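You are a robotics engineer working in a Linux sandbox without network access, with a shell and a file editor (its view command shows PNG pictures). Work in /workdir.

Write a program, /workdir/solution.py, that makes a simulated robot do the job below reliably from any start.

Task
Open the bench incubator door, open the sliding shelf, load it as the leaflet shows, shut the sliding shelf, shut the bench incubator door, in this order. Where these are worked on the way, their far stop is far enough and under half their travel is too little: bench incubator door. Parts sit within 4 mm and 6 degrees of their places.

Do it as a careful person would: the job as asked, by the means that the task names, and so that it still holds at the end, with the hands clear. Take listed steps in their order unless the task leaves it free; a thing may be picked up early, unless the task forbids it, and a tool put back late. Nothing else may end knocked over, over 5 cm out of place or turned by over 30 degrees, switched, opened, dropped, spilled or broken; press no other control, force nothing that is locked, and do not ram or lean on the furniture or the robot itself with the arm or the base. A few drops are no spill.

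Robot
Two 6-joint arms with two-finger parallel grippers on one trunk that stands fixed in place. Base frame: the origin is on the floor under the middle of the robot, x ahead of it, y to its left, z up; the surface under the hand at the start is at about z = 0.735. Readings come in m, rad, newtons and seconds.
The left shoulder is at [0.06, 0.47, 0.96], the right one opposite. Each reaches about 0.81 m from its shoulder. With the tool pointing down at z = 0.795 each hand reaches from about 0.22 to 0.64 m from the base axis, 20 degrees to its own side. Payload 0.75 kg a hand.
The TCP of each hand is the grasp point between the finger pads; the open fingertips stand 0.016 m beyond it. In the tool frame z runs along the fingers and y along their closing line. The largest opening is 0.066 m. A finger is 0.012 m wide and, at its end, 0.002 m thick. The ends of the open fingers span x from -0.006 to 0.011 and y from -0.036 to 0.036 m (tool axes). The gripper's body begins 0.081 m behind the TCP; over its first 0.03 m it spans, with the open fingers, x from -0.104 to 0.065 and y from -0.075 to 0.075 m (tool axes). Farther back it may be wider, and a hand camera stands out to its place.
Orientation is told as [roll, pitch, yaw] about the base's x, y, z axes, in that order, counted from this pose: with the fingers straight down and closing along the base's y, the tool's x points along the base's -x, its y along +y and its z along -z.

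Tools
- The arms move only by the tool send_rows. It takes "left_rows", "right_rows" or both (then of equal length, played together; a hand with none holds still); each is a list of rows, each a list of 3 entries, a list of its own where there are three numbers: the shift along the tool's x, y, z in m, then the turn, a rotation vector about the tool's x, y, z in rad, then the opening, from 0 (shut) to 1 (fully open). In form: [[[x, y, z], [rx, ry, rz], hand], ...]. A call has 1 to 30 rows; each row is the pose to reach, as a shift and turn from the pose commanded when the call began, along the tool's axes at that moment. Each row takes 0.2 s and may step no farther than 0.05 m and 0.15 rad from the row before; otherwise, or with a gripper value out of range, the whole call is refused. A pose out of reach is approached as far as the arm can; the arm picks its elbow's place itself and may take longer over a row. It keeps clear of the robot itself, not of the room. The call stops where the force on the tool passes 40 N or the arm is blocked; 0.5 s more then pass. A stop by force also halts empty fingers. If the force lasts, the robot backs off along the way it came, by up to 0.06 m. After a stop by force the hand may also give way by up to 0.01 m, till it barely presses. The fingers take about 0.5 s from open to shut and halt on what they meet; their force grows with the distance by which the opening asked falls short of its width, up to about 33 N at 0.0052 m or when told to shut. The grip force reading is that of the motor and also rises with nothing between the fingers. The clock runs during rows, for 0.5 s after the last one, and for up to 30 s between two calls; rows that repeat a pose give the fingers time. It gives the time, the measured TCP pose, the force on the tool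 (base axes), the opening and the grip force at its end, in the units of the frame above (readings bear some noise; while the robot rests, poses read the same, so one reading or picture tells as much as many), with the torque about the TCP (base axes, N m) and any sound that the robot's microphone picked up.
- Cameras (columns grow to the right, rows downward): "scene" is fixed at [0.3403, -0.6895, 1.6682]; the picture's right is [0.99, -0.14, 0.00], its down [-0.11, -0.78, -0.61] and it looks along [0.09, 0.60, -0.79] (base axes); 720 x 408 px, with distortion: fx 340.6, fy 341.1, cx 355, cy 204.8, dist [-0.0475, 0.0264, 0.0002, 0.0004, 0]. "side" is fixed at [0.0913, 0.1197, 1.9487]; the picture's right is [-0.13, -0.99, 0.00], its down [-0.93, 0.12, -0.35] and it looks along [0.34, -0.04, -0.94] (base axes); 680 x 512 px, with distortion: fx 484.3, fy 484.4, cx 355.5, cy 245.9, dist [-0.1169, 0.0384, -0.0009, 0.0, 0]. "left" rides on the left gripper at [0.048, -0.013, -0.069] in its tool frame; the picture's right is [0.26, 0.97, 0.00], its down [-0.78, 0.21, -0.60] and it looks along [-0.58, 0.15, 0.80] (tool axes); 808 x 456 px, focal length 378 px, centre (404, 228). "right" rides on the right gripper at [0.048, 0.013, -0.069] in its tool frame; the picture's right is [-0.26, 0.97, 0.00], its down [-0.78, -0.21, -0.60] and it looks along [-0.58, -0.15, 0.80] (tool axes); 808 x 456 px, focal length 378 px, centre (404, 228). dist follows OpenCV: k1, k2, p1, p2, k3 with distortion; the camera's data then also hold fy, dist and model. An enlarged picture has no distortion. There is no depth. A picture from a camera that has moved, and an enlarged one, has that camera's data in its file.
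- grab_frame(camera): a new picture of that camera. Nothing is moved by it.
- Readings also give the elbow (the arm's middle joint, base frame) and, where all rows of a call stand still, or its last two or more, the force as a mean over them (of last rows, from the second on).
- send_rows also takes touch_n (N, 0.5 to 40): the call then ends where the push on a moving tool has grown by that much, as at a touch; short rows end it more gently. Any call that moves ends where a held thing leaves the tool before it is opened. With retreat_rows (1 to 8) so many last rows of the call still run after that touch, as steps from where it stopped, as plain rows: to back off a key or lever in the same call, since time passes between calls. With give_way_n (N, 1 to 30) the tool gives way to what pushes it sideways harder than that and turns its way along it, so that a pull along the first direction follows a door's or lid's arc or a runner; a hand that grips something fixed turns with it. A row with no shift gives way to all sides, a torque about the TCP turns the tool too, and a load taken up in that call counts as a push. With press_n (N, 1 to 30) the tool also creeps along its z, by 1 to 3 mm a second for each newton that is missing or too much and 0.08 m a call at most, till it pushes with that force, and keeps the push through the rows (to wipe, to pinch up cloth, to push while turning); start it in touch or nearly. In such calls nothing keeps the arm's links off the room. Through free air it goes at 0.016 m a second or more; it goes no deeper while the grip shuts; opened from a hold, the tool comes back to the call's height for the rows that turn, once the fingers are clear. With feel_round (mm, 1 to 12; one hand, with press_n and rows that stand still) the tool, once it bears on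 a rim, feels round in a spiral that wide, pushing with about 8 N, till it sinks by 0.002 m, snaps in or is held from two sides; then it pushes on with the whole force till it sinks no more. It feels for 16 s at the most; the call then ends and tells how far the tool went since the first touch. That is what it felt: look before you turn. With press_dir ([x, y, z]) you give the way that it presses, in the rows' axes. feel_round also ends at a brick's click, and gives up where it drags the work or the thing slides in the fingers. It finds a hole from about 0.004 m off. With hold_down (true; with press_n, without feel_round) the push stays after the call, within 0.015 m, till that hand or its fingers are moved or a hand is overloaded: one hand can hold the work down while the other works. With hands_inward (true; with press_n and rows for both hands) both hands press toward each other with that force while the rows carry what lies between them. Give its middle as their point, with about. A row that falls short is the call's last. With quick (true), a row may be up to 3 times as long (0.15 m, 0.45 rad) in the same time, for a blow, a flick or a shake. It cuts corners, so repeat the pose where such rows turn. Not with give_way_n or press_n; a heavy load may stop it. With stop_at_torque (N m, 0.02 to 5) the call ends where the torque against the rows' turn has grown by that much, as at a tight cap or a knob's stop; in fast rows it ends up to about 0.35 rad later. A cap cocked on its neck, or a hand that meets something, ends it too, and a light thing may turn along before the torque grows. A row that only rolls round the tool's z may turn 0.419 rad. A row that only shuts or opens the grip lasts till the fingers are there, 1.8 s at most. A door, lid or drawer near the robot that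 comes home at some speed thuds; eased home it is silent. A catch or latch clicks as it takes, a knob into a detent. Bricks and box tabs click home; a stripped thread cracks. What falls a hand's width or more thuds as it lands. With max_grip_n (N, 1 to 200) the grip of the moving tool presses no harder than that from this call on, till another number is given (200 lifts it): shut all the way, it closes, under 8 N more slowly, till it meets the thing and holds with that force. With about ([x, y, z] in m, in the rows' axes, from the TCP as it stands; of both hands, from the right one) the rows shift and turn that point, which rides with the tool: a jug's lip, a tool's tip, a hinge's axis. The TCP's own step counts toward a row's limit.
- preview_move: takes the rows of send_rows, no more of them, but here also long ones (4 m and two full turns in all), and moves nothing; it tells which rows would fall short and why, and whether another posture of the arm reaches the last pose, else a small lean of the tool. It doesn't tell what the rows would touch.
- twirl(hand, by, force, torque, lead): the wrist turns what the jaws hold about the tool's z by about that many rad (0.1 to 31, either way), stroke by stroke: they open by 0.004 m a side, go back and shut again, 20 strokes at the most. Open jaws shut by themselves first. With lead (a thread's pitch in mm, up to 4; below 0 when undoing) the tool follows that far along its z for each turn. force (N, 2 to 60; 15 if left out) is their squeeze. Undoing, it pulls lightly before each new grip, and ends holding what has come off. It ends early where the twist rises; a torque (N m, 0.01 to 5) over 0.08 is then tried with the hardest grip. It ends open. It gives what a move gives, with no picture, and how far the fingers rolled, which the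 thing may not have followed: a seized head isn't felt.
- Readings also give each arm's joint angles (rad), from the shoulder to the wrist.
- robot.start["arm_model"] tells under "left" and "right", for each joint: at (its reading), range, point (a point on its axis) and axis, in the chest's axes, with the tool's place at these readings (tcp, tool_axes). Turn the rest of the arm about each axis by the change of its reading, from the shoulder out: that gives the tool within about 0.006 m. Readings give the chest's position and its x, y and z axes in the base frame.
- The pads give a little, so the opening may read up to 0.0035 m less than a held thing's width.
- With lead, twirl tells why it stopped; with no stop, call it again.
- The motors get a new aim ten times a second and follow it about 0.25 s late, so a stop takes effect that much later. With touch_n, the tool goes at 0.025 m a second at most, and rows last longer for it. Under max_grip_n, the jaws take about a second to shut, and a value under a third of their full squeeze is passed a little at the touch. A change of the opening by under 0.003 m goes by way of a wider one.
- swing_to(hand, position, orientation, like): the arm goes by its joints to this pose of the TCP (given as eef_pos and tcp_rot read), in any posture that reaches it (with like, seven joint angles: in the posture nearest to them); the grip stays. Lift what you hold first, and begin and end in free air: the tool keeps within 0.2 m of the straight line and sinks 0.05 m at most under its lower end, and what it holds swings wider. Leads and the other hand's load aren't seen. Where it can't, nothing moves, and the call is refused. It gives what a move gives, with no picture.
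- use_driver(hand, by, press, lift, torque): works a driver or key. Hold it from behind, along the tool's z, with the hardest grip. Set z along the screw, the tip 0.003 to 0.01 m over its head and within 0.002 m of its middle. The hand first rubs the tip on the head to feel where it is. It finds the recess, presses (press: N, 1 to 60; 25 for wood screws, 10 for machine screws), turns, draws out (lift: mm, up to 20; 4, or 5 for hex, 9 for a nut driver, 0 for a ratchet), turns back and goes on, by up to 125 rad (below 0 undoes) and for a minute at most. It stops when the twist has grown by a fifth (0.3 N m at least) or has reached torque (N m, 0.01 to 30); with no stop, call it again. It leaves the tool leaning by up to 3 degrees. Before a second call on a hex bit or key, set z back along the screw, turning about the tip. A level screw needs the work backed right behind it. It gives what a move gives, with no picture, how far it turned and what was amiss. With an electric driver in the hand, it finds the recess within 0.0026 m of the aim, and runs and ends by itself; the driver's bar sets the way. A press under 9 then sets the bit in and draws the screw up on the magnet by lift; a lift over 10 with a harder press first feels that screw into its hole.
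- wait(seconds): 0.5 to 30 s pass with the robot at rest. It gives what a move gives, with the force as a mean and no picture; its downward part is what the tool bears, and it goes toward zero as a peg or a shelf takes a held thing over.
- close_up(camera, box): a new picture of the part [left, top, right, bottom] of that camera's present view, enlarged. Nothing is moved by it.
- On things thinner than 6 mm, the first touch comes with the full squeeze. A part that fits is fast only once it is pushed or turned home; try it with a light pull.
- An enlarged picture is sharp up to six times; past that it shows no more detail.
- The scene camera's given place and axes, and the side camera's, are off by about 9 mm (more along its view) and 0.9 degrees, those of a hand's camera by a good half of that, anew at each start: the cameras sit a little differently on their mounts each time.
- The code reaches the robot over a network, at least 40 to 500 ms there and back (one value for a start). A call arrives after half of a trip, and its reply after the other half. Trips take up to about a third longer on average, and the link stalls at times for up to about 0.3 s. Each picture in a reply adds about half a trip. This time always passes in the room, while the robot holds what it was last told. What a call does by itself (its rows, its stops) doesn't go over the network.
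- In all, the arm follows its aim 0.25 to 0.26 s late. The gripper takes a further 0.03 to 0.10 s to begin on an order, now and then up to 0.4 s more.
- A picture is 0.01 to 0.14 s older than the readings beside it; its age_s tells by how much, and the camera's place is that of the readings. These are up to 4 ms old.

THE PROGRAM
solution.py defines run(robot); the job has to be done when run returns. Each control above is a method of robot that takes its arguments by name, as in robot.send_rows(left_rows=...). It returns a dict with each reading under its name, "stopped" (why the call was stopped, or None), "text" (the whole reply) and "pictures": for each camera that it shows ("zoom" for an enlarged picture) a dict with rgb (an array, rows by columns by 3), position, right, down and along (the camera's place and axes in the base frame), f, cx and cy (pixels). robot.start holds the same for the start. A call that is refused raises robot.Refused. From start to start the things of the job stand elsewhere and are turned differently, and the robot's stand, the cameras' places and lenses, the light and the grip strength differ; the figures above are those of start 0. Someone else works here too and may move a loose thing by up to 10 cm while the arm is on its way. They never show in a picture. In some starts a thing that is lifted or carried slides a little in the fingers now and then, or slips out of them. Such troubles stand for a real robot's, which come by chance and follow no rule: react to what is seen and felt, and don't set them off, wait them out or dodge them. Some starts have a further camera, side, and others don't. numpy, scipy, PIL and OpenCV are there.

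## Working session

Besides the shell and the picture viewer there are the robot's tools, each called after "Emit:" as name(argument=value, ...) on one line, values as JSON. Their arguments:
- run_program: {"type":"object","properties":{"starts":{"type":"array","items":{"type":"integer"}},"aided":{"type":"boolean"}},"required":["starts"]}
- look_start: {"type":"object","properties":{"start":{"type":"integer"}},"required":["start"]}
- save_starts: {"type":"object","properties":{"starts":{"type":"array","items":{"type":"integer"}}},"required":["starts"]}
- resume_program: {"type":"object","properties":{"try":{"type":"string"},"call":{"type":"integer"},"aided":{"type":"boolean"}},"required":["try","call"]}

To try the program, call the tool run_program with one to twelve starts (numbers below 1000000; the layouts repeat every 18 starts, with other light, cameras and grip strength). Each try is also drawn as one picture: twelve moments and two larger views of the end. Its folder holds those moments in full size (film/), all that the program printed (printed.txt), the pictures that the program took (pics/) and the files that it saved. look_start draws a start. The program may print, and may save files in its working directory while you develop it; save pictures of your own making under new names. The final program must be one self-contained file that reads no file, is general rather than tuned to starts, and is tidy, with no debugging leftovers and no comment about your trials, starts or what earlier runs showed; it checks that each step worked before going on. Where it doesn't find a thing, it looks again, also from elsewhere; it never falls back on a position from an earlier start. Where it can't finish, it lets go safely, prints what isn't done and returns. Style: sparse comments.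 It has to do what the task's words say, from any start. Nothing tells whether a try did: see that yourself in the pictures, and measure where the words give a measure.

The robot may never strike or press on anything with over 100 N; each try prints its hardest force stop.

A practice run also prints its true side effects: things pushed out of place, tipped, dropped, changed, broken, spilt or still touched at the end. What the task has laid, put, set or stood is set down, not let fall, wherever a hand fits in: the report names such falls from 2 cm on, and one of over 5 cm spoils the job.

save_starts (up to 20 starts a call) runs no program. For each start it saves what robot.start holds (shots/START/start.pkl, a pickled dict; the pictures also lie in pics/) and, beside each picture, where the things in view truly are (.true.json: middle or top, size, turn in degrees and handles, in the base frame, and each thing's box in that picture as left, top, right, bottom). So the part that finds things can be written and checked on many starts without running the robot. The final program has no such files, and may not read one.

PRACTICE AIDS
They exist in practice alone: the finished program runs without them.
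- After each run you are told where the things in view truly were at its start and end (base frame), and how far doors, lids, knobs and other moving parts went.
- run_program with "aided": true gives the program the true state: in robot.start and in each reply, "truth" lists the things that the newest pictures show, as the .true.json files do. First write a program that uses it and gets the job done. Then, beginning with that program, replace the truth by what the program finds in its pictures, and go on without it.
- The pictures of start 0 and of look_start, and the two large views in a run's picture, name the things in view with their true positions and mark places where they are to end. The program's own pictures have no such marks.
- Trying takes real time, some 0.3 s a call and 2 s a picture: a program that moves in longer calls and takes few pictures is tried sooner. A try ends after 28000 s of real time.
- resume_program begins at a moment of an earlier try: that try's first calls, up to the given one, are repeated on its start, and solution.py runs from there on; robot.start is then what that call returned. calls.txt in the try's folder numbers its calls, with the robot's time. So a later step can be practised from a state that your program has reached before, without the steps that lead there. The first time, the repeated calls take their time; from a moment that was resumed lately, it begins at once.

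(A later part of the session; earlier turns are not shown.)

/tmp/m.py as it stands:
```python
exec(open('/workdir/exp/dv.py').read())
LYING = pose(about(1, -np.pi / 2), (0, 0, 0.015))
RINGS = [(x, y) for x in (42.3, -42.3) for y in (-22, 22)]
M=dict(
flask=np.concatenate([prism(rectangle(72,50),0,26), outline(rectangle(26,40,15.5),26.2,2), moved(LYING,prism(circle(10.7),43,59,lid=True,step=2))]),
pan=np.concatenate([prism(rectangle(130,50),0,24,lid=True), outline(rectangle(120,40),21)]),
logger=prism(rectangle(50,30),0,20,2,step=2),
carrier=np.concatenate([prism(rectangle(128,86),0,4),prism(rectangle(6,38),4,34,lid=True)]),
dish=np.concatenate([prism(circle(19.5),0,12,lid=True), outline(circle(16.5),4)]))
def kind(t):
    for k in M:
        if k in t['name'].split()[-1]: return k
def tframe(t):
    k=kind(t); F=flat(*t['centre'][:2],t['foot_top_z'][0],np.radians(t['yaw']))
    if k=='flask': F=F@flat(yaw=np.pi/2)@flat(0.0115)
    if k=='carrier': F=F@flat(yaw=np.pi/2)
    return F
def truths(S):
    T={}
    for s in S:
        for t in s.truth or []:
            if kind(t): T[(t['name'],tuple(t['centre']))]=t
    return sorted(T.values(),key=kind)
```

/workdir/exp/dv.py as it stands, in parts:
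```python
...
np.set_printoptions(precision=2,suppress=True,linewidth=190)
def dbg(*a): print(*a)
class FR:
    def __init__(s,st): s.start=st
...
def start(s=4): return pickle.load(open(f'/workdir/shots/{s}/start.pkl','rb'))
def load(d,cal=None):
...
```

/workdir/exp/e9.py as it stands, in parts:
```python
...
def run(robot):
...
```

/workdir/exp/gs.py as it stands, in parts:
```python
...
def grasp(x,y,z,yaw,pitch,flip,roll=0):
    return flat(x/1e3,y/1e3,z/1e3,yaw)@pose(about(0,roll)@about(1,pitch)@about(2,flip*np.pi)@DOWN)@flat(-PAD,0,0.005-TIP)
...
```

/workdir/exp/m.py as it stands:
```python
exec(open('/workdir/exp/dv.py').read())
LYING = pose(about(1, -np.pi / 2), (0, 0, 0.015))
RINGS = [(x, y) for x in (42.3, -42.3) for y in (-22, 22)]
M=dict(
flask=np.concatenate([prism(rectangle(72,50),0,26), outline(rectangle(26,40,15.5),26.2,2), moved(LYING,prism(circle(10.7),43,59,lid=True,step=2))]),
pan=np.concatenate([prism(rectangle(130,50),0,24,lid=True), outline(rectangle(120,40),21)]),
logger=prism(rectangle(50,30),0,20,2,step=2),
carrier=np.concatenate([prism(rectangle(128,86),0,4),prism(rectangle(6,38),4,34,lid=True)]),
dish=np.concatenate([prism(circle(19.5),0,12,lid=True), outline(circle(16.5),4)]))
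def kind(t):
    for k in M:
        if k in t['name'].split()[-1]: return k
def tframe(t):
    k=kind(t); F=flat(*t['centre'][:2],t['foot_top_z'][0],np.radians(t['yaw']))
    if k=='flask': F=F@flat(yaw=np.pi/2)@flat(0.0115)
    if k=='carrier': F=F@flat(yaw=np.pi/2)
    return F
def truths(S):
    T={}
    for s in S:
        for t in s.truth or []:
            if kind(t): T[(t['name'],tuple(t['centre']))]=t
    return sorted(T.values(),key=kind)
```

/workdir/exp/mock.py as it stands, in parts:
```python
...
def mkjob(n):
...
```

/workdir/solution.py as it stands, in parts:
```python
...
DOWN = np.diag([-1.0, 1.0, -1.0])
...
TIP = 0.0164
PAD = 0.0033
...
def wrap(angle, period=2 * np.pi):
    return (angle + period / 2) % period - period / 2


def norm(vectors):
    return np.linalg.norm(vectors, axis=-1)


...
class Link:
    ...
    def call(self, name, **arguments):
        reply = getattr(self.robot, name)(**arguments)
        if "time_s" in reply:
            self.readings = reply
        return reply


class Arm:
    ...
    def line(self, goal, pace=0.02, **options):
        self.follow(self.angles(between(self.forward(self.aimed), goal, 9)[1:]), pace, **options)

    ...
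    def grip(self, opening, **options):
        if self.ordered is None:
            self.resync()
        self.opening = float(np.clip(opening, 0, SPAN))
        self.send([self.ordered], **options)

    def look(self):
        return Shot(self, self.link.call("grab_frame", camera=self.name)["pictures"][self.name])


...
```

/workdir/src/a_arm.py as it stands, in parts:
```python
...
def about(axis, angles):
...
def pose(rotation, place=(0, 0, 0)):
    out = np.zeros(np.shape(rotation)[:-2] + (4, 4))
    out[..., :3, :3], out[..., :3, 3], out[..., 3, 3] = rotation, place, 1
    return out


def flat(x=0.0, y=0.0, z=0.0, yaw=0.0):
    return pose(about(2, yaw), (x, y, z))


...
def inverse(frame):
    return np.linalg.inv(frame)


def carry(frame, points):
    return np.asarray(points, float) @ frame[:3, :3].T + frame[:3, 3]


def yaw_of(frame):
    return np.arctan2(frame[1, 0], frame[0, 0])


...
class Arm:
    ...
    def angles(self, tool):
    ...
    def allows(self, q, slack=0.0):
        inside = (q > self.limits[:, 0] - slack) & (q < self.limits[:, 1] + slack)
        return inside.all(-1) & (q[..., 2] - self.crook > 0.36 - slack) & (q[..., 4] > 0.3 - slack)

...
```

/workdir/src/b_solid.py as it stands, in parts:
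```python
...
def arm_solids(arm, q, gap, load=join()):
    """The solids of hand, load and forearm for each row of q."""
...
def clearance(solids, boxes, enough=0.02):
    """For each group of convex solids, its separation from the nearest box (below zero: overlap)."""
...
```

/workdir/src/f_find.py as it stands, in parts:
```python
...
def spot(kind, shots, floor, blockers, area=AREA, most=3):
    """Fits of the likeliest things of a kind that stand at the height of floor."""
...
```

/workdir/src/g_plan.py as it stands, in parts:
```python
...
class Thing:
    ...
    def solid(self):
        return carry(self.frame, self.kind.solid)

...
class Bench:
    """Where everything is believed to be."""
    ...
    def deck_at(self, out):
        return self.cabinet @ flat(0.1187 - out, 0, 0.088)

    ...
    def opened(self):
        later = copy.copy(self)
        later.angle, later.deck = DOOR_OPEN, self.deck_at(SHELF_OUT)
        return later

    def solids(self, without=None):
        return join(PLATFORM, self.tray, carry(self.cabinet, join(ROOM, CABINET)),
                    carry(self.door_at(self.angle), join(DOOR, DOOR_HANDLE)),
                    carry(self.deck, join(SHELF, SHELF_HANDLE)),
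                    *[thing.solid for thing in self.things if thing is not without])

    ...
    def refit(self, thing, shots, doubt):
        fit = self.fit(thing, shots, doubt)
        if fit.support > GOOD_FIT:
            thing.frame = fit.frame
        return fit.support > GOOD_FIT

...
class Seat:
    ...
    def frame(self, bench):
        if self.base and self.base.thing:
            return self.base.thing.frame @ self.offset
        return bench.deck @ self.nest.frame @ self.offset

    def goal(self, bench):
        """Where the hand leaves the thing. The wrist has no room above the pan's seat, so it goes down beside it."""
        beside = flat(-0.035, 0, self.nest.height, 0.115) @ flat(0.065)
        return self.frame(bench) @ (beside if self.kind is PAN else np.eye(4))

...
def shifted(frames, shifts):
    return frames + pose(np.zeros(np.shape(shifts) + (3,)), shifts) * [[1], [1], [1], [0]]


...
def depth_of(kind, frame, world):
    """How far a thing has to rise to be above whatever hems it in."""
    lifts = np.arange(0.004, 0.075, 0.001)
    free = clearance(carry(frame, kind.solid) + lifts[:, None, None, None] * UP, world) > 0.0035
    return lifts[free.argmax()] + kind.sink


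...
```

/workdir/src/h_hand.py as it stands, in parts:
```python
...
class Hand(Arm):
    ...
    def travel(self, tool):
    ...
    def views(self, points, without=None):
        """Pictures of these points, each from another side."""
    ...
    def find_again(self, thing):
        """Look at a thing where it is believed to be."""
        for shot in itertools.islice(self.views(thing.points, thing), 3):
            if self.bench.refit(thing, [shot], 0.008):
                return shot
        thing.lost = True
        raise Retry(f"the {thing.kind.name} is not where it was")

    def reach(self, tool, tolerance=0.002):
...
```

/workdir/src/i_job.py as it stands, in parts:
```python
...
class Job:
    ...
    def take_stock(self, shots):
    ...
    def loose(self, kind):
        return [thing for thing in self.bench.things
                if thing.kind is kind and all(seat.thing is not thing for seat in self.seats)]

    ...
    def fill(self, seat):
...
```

```bash
cd /workdir && cat > /tmp/t.py <<'E'
__name__='x'
exec(open('/workdir/exp/mock.py').read())
J=mkjob(4); b=J.bench.opened(); s=J.seats[0]; G=s.goal(b); W=b.solids(); print(depth_of(PAN,G,W), (inverse(b.deck)@G)[:3,3])
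T=G@PAN.grasps[0].tool; L=carry(inverse(PAN.grasps[0].tool),PAN.solid)
def rm(T):
    So=arm_solids(J.left,J.left.angles(T)[None],.05,L); return (clearance(So.reshape(-1,1,8,3),W)*1e3).round(1)
for d in ((0,0,0),(0,0,4),(0,0,10),(0,0,25),(0,10,8),(-5,10,8),(-10,20,8),(-5,20,8),(-10,30,8)): print(d,rm(shifted(T,np.array(d)/1e3)))
E
python3 /tmp/t.py
```

```text
0.004 [ 0.06 -0.02  0.01]
(0, 0, 0) [14.  20.   6.7 20.   6.3 20.  15.5 10.  -0.  19.1  6.3 20.  20. ]
(0, 0, 4) [17.9 20.   6.7 20.   6.2 20.  15.8 13.   4.  19.2  6.2 20.  20. ]
(0, 0, 10) [20.  20.   6.7 20.   0.2 20.  17.1 19.   7.  19.5  6.1 20.  20. ]
(0, 0, 25) [ 13.1   5.7   6.7  20.  -14.8  20.   20.   20.    7.   20.    6.   20.   20. ]
(0, 10, 8) [19.2 15.3 15.4 20.  -3.7 20.  16.3 17.   8.  19.2  6.2 20.  20. ]
(-5, 10, 8) [19.2 15.3 15.4 20.  -3.7 20.  20.  17.   3.2 20.  11.3 20.  20. ]
(-10, 20, 8) [ 16.7   5.3  17.2  20.  -13.7  20.   20.   20.   -0.6  20.   18.7  20.   20. ]
(-5, 20, 8) [ 16.7   5.3  16.4  20.  -13.7  20.   20.   20.    4.4  20.   16.3  20.   20. ]
(-10, 30, 8) [ 11.3   1.3  20.   20.  -23.7  20.   20.   20.    0.5  20.   20.   20.   20. ]
```

```bash
cd /workdir
cat > /tmp/t.py <<'E'
__name__='x'
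exec(open('/workdir/exp/mock.py').read())
J=mkjob(4); b=J.bench.opened(); b.deck=b.deck_at(.2); s=J.seats[0]; G=s.goal(b); W=b.solids()
g=PAN.grasps[0].tool; L=carry(inverse(g),PAN.solid)
X,Y,Z=np.arange(-60,41,2),np.arange(-30,81,2),np.arange(-1.5,45,1.5)
P=np.array(list(itertools.product(X,Y,Z)))
c0=carry(G,[.055,0,0])
F=pose(about(2,np.radians(P[:,2])+yaw_of(G)),c0+np.c_[P[:,:2]/1e3,np.full(len(P),.005)])@flat(-.055)
q=J.left.angles(F@g); ok=J.left.allows(q); c=np.full(len(P),-1.)
idx=np.flatnonzero(ok)
for i in range(0,len(idx),2000): k=idx[i:i+2000]; c[k]=clearance(arm_solids(J.left,q[k],.05,L),W,.008)
C=c.reshape(len(X),len(Y),len(Z))*1e3; i0=(30,15,1); print(C[i0])
for th in (4.9,4.5,4,3,2,1,0):
    lab,_=ndimage.label(C>th,np.ones((3,3,3))); m=lab==lab[i0]; I=np.argwhere(m); print(th,lab[i0],m.sum(),X[I[:,0]].min(),X[I[:,0]].max(),Y[I[:,1]].min(),Y[I[:,1]].max(),Z[I[:,2]].max())
for k in range(0,len(Z),2):
    I=np.argwhere(C[:,:,k]>4.4)
    print(Z[k],len(I),{int(x):(int(Y[I[X[I[:,0]]==x,1]].min()),int(Y[I[X[I[:,0]]==x,1]].max())) for x in np.unique(X[I[:,0]])[::3]})
E
OMP_NUM_THREADS=1 python3 /tmp/t.py
```

```text
4.999999998833282
4.9 2 178 -2 32 -20 0 28.5
4.5 2 241 -2 32 -20 0 28.5
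4 2 330 -2 34 -22 2 28.5
3 1 11644 -60 34 -26 80 40.5
2 1 12815 -60 36 -30 80 40.5
1 1 14153 -60 38 -30 80 40.5
0 1 15598 -60 40 -30 80 40.5
-1.5 0 {}
1.5 9 {-2: (0, 0), 4: (-2, 0)}
4.5 31 {-18: (74, 80), 4: (-8, -4), 10: (-16, -4)}
7.5 73 {-24: (80, 80), -18: (64, 80), 4: (-6, -6), 10: (-12, -6), 16: (-20, -6)}
10.5 116 {-28: (78, 80), -22: (58, 80), -16: (60, 80), -10: (62, 80), 12: (-14, -8), 18: (-20, -8)}
13.5 161 {-34: (80, 80), -28: (64, 80), -22: (54, 80), -16: (56, 80), -10: (60, 80), 12: (-10, -10), 18: (-16, -10)}
16.5 232 {-38: (78, 80), -32: (64, 80), -26: (50, 80), -20: (36, 80), -14: (54, 80), -8: (56, 80), 16: (-12, -12), 22: (-18, -12)}
19.5 356 {-44: (80, 80), -38: (68, 80), -32: (56, 80), -26: (44, 80), -20: (32, 80), -14: (18, 80), -8: (8, 80), -2: (56, 80), 24: (-18, -14)}
22.5 499 {-48: (78, 80), -42: (66, 80), -36: (56, 80), -30: (46, 80), -24: (34, 80), -18: (24, 80), -12: (12, 80), -6: (8, 80), 0: (4, 80), 24: (-16, -14)}
25.5 628 {-54: (78, 80), -48: (68, 80), -42: (60, 80), -36: (50, 80), -30: (40, 80), -24: (30, 80), -18: (22, 80), -12: (12, 80), -6: (8, 80), 0: (4, 80), 6: (0, 4), 28: (-16, -16)}
28.5 759 {-60: (78, 80), -54: (70, 80), -48: (62, 80), -42: (54, 80), -36: (44, 80), -30: (36, 80), -24: (28, 80), -18: (20, 80), -12: (12, 80), -6: (8, 80), 0: (6, 80), 6: (2, 66), 12: (-2, 2), 32: (-16, -16)}
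31.5 896 {-60: (70, 80), -54: (64, 80), -48: (56, 80), -42: (48, 80), -36: (40, 80), -30: (32, 80), -24: (26, 80), -18: (18, 80), -12: (12, 80), -6: (10, 80), 0: (6, 80), 6: (4, 78), 12: (0, 50), 18: (-2, 2)}
34.5 869 {-52: (78, 80), -46: (64, 80), -40: (52, 80), -34: (40, 80), -28: (28, 80), -22: (20, 80), -16: (14, 80), -10: (12, 80), -4: (8, 80), 2: (6, 80), 8: (4, 76), 14: (6, 52)}
37.5 409 {-26: (78, 80), -20: (68, 80), -14: (56, 80), -8: (46, 80), -2: (34, 80), 4: (22, 80), 10: (16, 74), 16: (42, 56)}
40.5 49 {2: (80, 80), 8: (70, 80), 14: (60, 68), 20: (48, 52)}
43.5 0 {}
```

```bash
cd /workdir && cat >> src/i_job.py <<'E'

    def steps(self):
        return [("looking over the bench", self.survey), ("making room", self.make_room),
                ("opening the door", self.open_door), ("opening the shelf", self.open_shelf),
                *[(f"loading a {seat.kind.name}", lambda seat=seat: self.fill(seat)) for seat in self.seats],
                ("shutting the shelf", self.shut_shelf), ("shutting the door", self.shut_door),
                ("clearing the hands", self.left.park)]


def run(robot):
    job = Job(robot)
    steps = job.steps()
    steps = restore(job, steps)  # DEV
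    for name, step in steps:
        checkpoint(job, name)  # DEV
        step()
E
cat > src/z_dev.py <<'E'


import os, pickle, time, traceback
_run = run
_DBG = []
_S = dict(base=0, step=0, truth=[], job=None, t=0)
def dbg(*a):
    with open('dbg.txt', 'a') as f, np.printoptions(precision=1, suppress=True, linewidth=200, legacy='1.25'):
        print(f'[{_S["base"] + len(_DBG)}]', *[round(float(x), 4) if isinstance(x, float) else x for x in a], file=f)
def _to_truth():
    c = _S['job'].bench.cabinet
    return flat(0.51, round(c[1, 3] / 0.05) * 0.05, 0.735 - _S['job'].bench.floor + c[2, 3]) @ inverse(c)
def off(kind, frame):
    if not _S['truth'] or not _S['job'].bench: return ''
    F = _to_truth() @ frame
    if kind is None:
        o = [t['now'] for t in _S['truth'] if t['name'] == 'sliding shelf']
        return (F[:3, 3] - [0.6287 - o[0], round(F[1, 3] / 0.05) * 0.05, 0.823]) * 1e3 if o else ''
    T = [t for t in _S['truth'] if 'size' in t and 'centre' in t and t['name'].split()[-1] == kind.name.split()[-1]]
    if not T: return ''
    P = kind.solid.reshape(-1, 3); c = carry(F, (P.min(0) + P.max(0)) / 2); t = min(T, key=lambda t: norm(c - t['centre']))
    yaw = np.radians(t['yaw'] + 90 * (kind.name[-5:] in ('flask', 'rrier')))
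    return f"{((c - t['centre']) * 1e3).round(1).tolist()} {0 if kind.round else np.degrees(wrap(yaw_of(F) - yaw, np.pi)):.1f}deg tilt{t['tilt']}"
def moving(): return [t['now'] for t in _S['truth'] if 'now' in t]
def say(m): dbg('  MOVE', m.thing.kind.name, m.arm.name, round(m.cost), m.grasp.args, m.thing.frame[:2, 3] * 1e3, None if m.spot is None else (m.spot[:2, 3] * 1e3, round(float(yaw_of(m.spot)), 2)))
def checkpoint(job, name):
    dbg('==== STEP', _S['step'], name, 't', _S['t'], 'cpu', round(time.process_time()))
    b = job.bench
    if b:
        pickle.dump({a.name: (a.offsets, a.mount, a.given_mount) for a in job.hands}, open('cal.pkl', 'wb'))
        pickle.dump(dict(step=_S['step'], bench={k: v for k, v in vars(b).items() if k != 'things'}, things=[(t.kind.name, t.frame) for t in b.things],
                         seats=[b.things.index(s.thing) if s.thing else None for s in job.seats],
                         hands=[{k: getattr(h, k) for k in ('offsets', 'mount', 'given_mount', 'opening')} for h in job.hands], start=_S['start']),
                    open(f'state_{_S["base"] + len(_DBG)}.pkl', 'wb'))
    _S['step'] += 1
def restore(job, steps):
    _S['job'] = job; st = _S.get('state')
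    if st:
        b = job.bench = job.left.bench = job.right.bench = Bench(st['bench']['cabinet']); vars(b).update(st['bench'])
        b.things = [Thing({k.name: k for k in STOCK}[n], f) for n, f in st['things']]
        for s, i in zip(job.seats, st['seats']): s.thing = None if i is None else b.things[i]
        job.left.link.call('wait', seconds=0.5)
        for h, v in zip(job.hands, st['hands']): vars(h).update(v); h.aimed = h.q; h.look()
        _S['step'] = st['step']
    steps = steps[_S['step']:globals().get('LAST_STEP')]
    return experiment(job, steps) or [] if 'experiment' in globals() else steps
def _strip(r):
    r = dict(r); r['pictures'] = {c: {a: b for a, b in p.items() if a != 'rgb'} for c, p in r.get('pictures', {}).items()}
    return r
class _Spy:
    def __init__(s, robot):
        s._r = robot; s.start = robot.start; s.Refused = robot.Refused; s.last = _strip(robot.start)
        if robot.start.get('time_s', 1) > 0:
            d, n = RESUME; _S['base'] = n; _S['state'] = pickle.load(open(f'/workdir/runs/{d}/state_{n}.pkl', 'rb')); s.start = _S['state']['start']
        _S['start'] = _strip(s.start)
    def __getattr__(s, name):
        def f(**k):
            try: r = getattr(s._r, name)(**k)
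            except s.Refused as e:
                _DBG.append(dict(name=name, args=k, reply={'pictures': {}}, read=s.last)); dbg('REFUSED', name, e); raise
            if 'time_s' in r: s.last = _strip(r); _S['t'] = r['time_s']
            if r.get('truth'): _S['truth'] = r['truth']
            _DBG.append(dict(name=name, args=k, reply=_strip(r), read=s.last))
            odd = [l for l in r['text'].split('\n') if not l.startswith(('time_s', 'left_', 'right_', 'chest', 'left joints', 'right joints', 'taken', 'head pan', 'stops so far')) and 'times; it has' not in l]
            if odd: dbg('REPLY', odd)
            return r
        return f
def run(robot):
    try: _run(_Spy(robot)); checkpoint(_S['job'], 'END')
    except Exception:
        dbg(traceback.format_exc()); print("CRASH")
    finally:
        dbg('cpu', time.process_time())
        pickle.dump((_S['start'], _DBG), open('log.pkl', 'wb'))
E
python3 - <<'E'
p='/workdir/exp/dv.py'; s=open(p).read()
s=s.replace("def dbg(*a): print(*a)","def dbg(*a): print(*a)\ndef off(*a): return ''")
open(p,'w').write(s)
E
cat > mk.sh <<'E'
#!/bin/bash
# mk.sh [try call] [extra.py ...] : builds the development solution
cd /workdir; cat src/*.py > solution.py
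if [[ $2 =~ ^[0-9]+$ ]]; then echo "RESUME = ('$1', $2)" >> solution.py; shift 2; fi
for f in "$@"; do if [ -f "$f" ]; then cat "$f" >> solution.py; else echo "$f" >> solution.py; fi; done
python3 -m py_compile solution.py && rm -rf __pycache__
E
chmod +x mk.sh
cat > /tmp/st.py <<'E'
exec(open('/workdir/exp/m.py').read())
_p=dbg
exec(open('/workdir/src/z_dev.py').read()); dbg=_p
for n in (4,2,7,13):
    d=f'015_start{n}'; A,S=load(d); st=pickle.load(open(f'/workdir/runs/{d}/log.pkl','rb'))[0]
    J=Job(FR(st)); _S.update(job=J,start=_strip(st),step=1,base=S[-1].call+1)
    for h,a in zip(J.hands,A): h.offsets,h.mount,h.given_mount=a.offsets,a.mount,a.given_mount
    J.take_stock(S); os.chdir(f'/workdir/runs/{d}'); checkpoint(J,'x'); print(J.bench.floor)
E
OMP_NUM_THREADS=1 python3 /tmp/st.py; ls runs/015*/state*
```

```text
cabinet 1120 0.5150806960366152 0.0473711140731385 0.6684089013696679 1780 [513.41  49.64 736.01] -0.2028087369108256
found logger [(0.42, 0.62), (0.13, 0.05)]
found pan [(0.52, 0.78), (0.37, 0.33)]
found carrier [(0.64, 0.62), (0.31, 0.07)]
found dish [(0.46, 0.76), (0.46, 0.74), (0.51, 0.7), (0.39, 0.61), (0.19, 0.09)]
found orange flask [(0.53, 0.74), (0.53, 0.72), (0.52, 0.7), (0.17, 0.05)]
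found blue flask [(0.5, 0.72), (0.5, 0.72), (0.52, 0.63), (0.17, 0.04)]
==== STEP 1 x t 0 cpu 18
0.736317539237871
cabinet 1207 0.5147483239690114 -0.0008105665517251504 0.6602314031877405 1774 [510.76   3.01 736.58] 0.2677376333322685
found logger [(0.32, 0.66), (0.13, 0.02)]
found pan [(0.55, 0.81), (0.36, 0.26)]
found carrier [(0.59, 0.69), (0.29, 0.06)]
found dish [(0.48, 0.74), (0.49, 0.71), (0.49, 0.67), (0.41, 0.59), (0.18, 0.1)]
found orange flask [(0.5, 0.71), (0.56, 0.7), (0.5, 0.66), (0.15, 0.08)]
found blue flask [(0.49, 0.71), (0.48, 0.7), (0.48, 0.68), (0.17, 0.11)]
==== STEP 1 x t 0 cpu 33
0.7374623758800029
cabinet 1092 0.5061344401981143 0.05104025769771808 0.5841314449706675 1757 [509.02  51.22 733.49] 0.06591137294272932
found logger [(0.48, 0.66), (0.15, 0.03)]
found pan [(0.52, 0.7), (0.38, 0.35)]
found carrier [(0.55, 0.69), (0.28, 0.11)]
found dish [(0.56, 0.73), (0.49, 0.71), (0.48, 0.7), (0.56, 0.65), (0.18, 0.09)]
found orange flask [(0.53, 0.74), (0.53, 0.72), (0.54, 0.71), (0.17, 0.09)]
found blue flask [(0.5, 0.75), (0.49, 0.69), (0.5, 0.62), (0.21, 0.16)]
==== STEP 1 x t 0 cpu 47
0.7351252045151803
cabinet 891 0.5131335082784237 0.04931555662627541 0.6156930961902304 1822 [514.79  51.71 734.01] 0.08859264574699849
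found logger [(0.41, 0.58), (0.15, 0.03)]
found pan [(0.48, 0.65), (0.34, 0.32)]
found carrier [(0.62, 0.71), (0.34, 0.33)]
found dish [(0.52, 0.74), (0.52, 0.72), (0.53, 0.69), (0.5, 0.68), (0.19, 0.11)]
found orange flask [(0.51, 0.7), (0.54, 0.69), (0.53, 0.65), (0.18, 0.05)]
found blue flask [(0.52, 0.68), (0.52, 0.66), (0.51, 0.64), (0.18, 0.11)]
==== STEP 1 x t 0 cpu 61
0.735751523423719
runs/015_start13/state_78.pkl
runs/015_start2/state_78.pkl
runs/015_start4/state_78.pkl
runs/015_start7/state_78.pkl
```

```bash
cd /workdir && for n in 4 2 7 13; do head -2 runs/015_start$n/calls.txt | cut -c1-150; tail -3 runs/015_start$n/calls.txt | cut -c1-150; ls runs/015_start$n/pics | tail -1; done
```

```text
1 0.9 s swing_to
2 5.8 s send_rows
77 162.5 s grab_frame
78 169.5 s send_rows
79 170.7 s send_rows
097_right.png
1 0.9 s swing_to
2 5.1 s send_rows
77 148.7 s grab_frame
78 155.4 s send_rows
79 156.5 s send_rows
097_right.png
1 0.9 s swing_to
2 5.5 s send_rows
77 148.7 s grab_frame
78 155.6 s send_rows
79 156.7 s send_rows
097_right.png
1 0.8 s swing_to
2 5.3 s send_rows
77 144.8 s grab_frame
78 151.5 s send_rows
79 152.5 s send_rows
097_right.png
```

```bash
cd /workdir && mv runs/015_start4/state_78.pkl runs/015_start4/state_79_170.7.pkl; mv runs/015_start2/state_78.pkl runs/015_start2/state_79_156.5.pkl; mv runs/015_start7/state_78.pkl runs/015_start7/state_79_156.7.pkl; mv runs/015_start13/state_78.pkl runs/015_start13/state_79_152.5.pkl
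python3 - <<'E'
p='/workdir/src/z_dev.py'; s=open(p).read()
s=s.replace("import os, pickle","import glob, os, pickle")
s=s.replace("""            d, n = RESUME; _S['base'] = n; _S['state'] = pickle.load(open(f'/workdir/runs/{d}/state_{n}.pkl', 'rb')); s.start = _S['state']['start']""",
"""            f = min(sorted(glob.glob('/workdir/runs/*_' + os.getcwd().split('_')[-1] + '/state_*.pkl'))[::-1], key=lambda f: abs(float(f[:-4].split('_')[-1]) - robot.start['time_s']))
            _S['base'] = int(f.split('_')[-2]); _S['state'] = pickle.load(open(f, 'rb')); s.start = _S['state']['start']; dbg('resumed', f, robot.start['time_s'])""")
s=s.replace("""open(f'state_{_S["base"] + len(_DBG)}.pkl', 'wb'))""","""open(f'state_{_S["base"] + len(_DBG)}_{_S["t"]}.pkl', 'wb'))""")
s=s.replace("""def checkpoint(job, name):
""","""def checkpoint(job, name):
    job.left.link.call('wait', seconds=0.5)
""")
open(p,'w').write(s)
E
cat > mk.sh <<'E'
#!/bin/bash
# mk.sh [extra.py | 'python line' ...] : builds the development solution
cd /workdir; cat src/*.py > solution.py
for f in "$@"; do if [ -f "$f" ]; then cat "$f" >> solution.py; else echo "$f" >> solution.py; fi; done
python3 -m py_compile solution.py && rm -rf __pycache__
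E
cat > exp/e10.py <<'E'
def experiment(job, steps):
    if not os.getcwd().endswith('start4'):
        return [(n, (lambda: None) if 'pan' in n else s) for n, s in steps]
    h, b = job.left, job.bench; pan = job.loose(PAN)[0]
    F = lambda: np.array(h.link.readings['left_wrist_force'])
    def tip(x, y, z, yaw=np.pi / 2):
        T = min((pan.frame @ flat(x / 1e3, y / 1e3, z / 1e3, yaw + k) @ pose(DOWN) @ flat(-PAD, 0, -TIP) for k in (0, np.pi)), key=lambda T: -T[0, 0] - T[1, 0])
        return T
    def at(): return carry(inverse(pan.frame) @ h.tool, [PAD, 0, TIP]) * 1e3
    def see():
        old = pan.frame; b.refit(pan, [next(h.views(pan.points, pan))], 0.02); dbg('MOVED', (inverse(old) @ pan.frame)[:3, 3] * 1e3, np.degrees(yaw_of(inverse(old) @ pan.frame)), [t for t in _S['truth'] if 'pan' in t['name']])
    h.find_again(pan); h.opening = 0
    h.travel(tip(0, 0, 40)); h.look()
    for z in (26, 22, 18, 14):
        h.line(tip(0, 0, z), 0.003); dbg('probe', z, at(), F())
    h.look()
    h.line(tip(10, 8, 16), 0.003); dbg('drag', at(), F()); h.look()
    h.line(tip(10, 8, 45)); see()
    h.travel(tip(56, 0, 40)); h.reach(tip(56, 0, 21.5), 0.001); dbg('hook', at(), F()); h.line(tip(73, 0, 21.5), 0.003); dbg('hook', at(), F()); h.look()
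    h.line(tip(73, 0, 45)); see()
    h.opening = 0.016
    h.travel(tip(64, 0, 40)); h.line(tip(64, 0, 16), 0.003); dbg('pinch', at(), F()); h.grip(0); dbg('pinch', h.gap, at(), F()); h.look()
    h.line(tip(64, 0, 32), 0.003); dbg('pinch', h.gap, at(), F()); h.look(); dbg([t for t in _S['truth'] if 'pan' in t['name']])
    h.line(tip(64, 0, 20), 0.003); h.grip(0.016); h.line(tip(64, 0, 45)); see()
E
./mk.sh exp/e10.py
```

```text
(no output)
```

Emit:
resume_program(try="015_start4", call=79, aided=true)

```text
start 4: the program ran to its end; ended at 240 s after 41 calls; force stops 0; side effects: none; picture: runs/017_start4/film.png
truly, at the start (base frame, m): bench incubator door middle [0.498, 0.061, 0.871], turned to 0.0 degrees (shut 0.0, open 150.0); sliding shelf middle [0.628, 0.047, 0.824], slid to 0.0 (shut 0.0, open 0.235); orange-capped flask middle [0.328, 0.451, 0.772], turned -90.0 degrees; blue-capped flask middle [0.324, 0.371, 0.772], turned -94.0 degrees; orange-capped flask middle [0.324, 0.285, 0.772], turned -88.0 degrees; blue-capped flask middle [0.452, 0.455, 0.772], turned -92.0 degrees; blue-capped flask middle [0.45, 0.372, 0.772], turned 99.0 degrees; orange-capped flask middle [0.449, 0.295, 0.772], turned -93.0 degrees; dish carrier middle [0.505, -0.228, 0.752], turned 42.0 degrees; small culture dish middle [0.352, -0.025, 0.741], turned -68.0 degrees; small culture dish middle [0.411, -0.348, 0.741], turned -27.0 degrees; small culture dish middle [0.288, -0.282, 0.741], turned -40.0 degrees; small culture dish middle [0.486, -0.395, 0.741], turned 15.0 degrees; wick pan middle [0.383, 0.086, 0.747], turned -58.0 degrees; temperature logger middle [0.329, -0.396, 0.745], turned -68.0 degrees
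truly, at the end (base frame, m): bench incubator door middle [0.498, 0.061, 0.871], turned to 0.0 degrees (shut 0.0, open 150.0); sliding shelf middle [0.628, 0.047, 0.824], slid to 0.0 (shut 0.0, open 0.235); orange-capped flask middle [0.328, 0.451, 0.772], turned -90.0 degrees; blue-capped flask middle [0.324, 0.371, 0.772], turned -94.0 degrees; orange-capped flask middle [0.324, 0.285, 0.772], turned -88.0 degrees; blue-capped flask middle [0.452, 0.455, 0.772], turned -92.0 degrees; blue-capped flask middle [0.45, 0.372, 0.772], turned 99.0 degrees; orange-capped flask middle [0.449, 0.295, 0.772], turned -93.0 degrees; dish carrier middle [0.505, -0.228, 0.752], turned 42.0 degrees; small culture dish middle [0.352, -0.025, 0.741], turned -68.0 degrees; small culture dish middle [0.411, -0.348, 0.741], turned -27.0 degrees; small culture dish middle [0.288, -0.282, 0.741], turned -40.0 degrees; small culture dish middle [0.486, -0.395, 0.741], turned 15.0 degrees; wick pan middle [0.372, 0.097, 0.747], turned -57.0 degrees; temperature logger middle [0.329, -0.396, 0.745], turned -68.0 degrees
truly, parts that move: bench incubator door turns from 0 (shut) to 150 (open) degrees: 0 at the start, 0 to 0 on the way, 0 at the end; sliding shelf slides from 0 (shut) to 235 (open) mm: 0 at the start, 0 to 0 on the way, 0 at the end; light switch rocker turns from -7 (shut) to 7 (open) degrees: 7 at the start, 7 to 7 on the way, 7 at the end
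```

```bash
cd /workdir; wc -l src/*.py; cat runs/017_start4/dbg.txt | tail -80
```

```text
  290 src/a_arm.py
   85 src/b_solid.py
  194 src/c_vision.py
  112 src/d_calib.py
   98 src/e_scene.py
   86 src/f_find.py
  256 src/g_plan.py
  162 src/h_hand.py
  212 src/i_job.py
   76 src/z_dev.py
 1571 total
[79] resumed /workdir/runs/015_start4/state_79_170.7.pkl 170.7
[85]     fit pan 1 0.83 108 [ 0.3 -0.4  1.   0.   0.   2.5] off [0.9, 0.5, 0.2] 0.2deg tilt0
[90] probe 26 [ 1.1  1.  25.3] [-0.5  0.6  5.3]
[91] probe 22 [ 2.1  1.1 19.6] [-3.4  2.3  6.4]
[92] probe 18 [ 1.5  0.9 18.5] [ 3.4 -4.7  9.1]
[93] probe 14 [-0.1  0.9 18.6] [ 0.   0.4 15.1]
[95] drag [ 8.3  6.8 18.8] [ 14.8 -16.2  -6.2]
[99]     fit pan 1 0.59 83 [ 1.6  0.3 -0.2 -0.   0.   2.5] off [2.8, 1.7, -0.0] 0.3deg tilt0
[99] MOVED [ 1.6  0.3 -0.2] 0.1428 [{'name': 'wick pan', 'centre': [0.38, 0.086, 0.747], 'size': [0.13, 0.05, 0.024], 'yaw': -58.0, 'tilt': 0, 'foot_top_z': [0.735, 0.759]}]
[101]       reach [-0.3  2.5 -0.3]
[102]       reach [-0.8  2.8 -1.8]
[103] hook [57.4 -0.2 19.5] [-10.1  13.3   3.2]
[104] hook [69.4  0.8 22.4] [ 11.6 -14.7  -7.3]
[108]     fit pan 1 0.81 77 [10.6  3.6  0.2 -0.   0.   6. ] off [0.1, -0.2, 0.1] -0.3deg tilt0
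[108] MOVED [10.6  3.6  0.2] 0.3465 [{'name': 'wick pan', 'centre': [0.374, 0.095, 0.747], 'size': [0.13, 0.05, 0.024], 'yaw': -57.0, 'tilt': 0, 'foot_top_z': [0.735, 0.759]}]
[110] pinch [63.7 -1.4 18.5] [ 0.6 -2.5 12.9]
[111] pinch 0.0024 [63.  -1.5 18.5] [ 0.6 -1.2 11.3]
[113] pinch 0.0024 [64.1 -1.5 28.6] [ -0.2  -0.1 -12.2]
[114] [{'name': 'wick pan', 'centre': [0.373, 0.097, 0.755], 'size': [0.13, 0.05, 0.024], 'yaw': -57.0, 'tilt': 3, 'foot_top_z': [0.739, 0.77]}]
[119]     fit pan 1 0.89 81 [ 2.8  0.6 -0.2 -0.   0.   6. ] off [0.1, -0.2, -0.1] 0.0deg tilt0
[119] MOVED [ 2.8  0.6 -0.2] 0.3447 [{'name': 'wick pan', 'centre': [0.372, 0.097, 0.747], 'size': [0.13, 0.05, 0.024], 'yaw': -57.0, 'tilt': 0, 'foot_top_z': [0.735, 0.759]}]
[120] ==== STEP 1 END t 240.3 cpu 1
[120] cpu 1.4606
```

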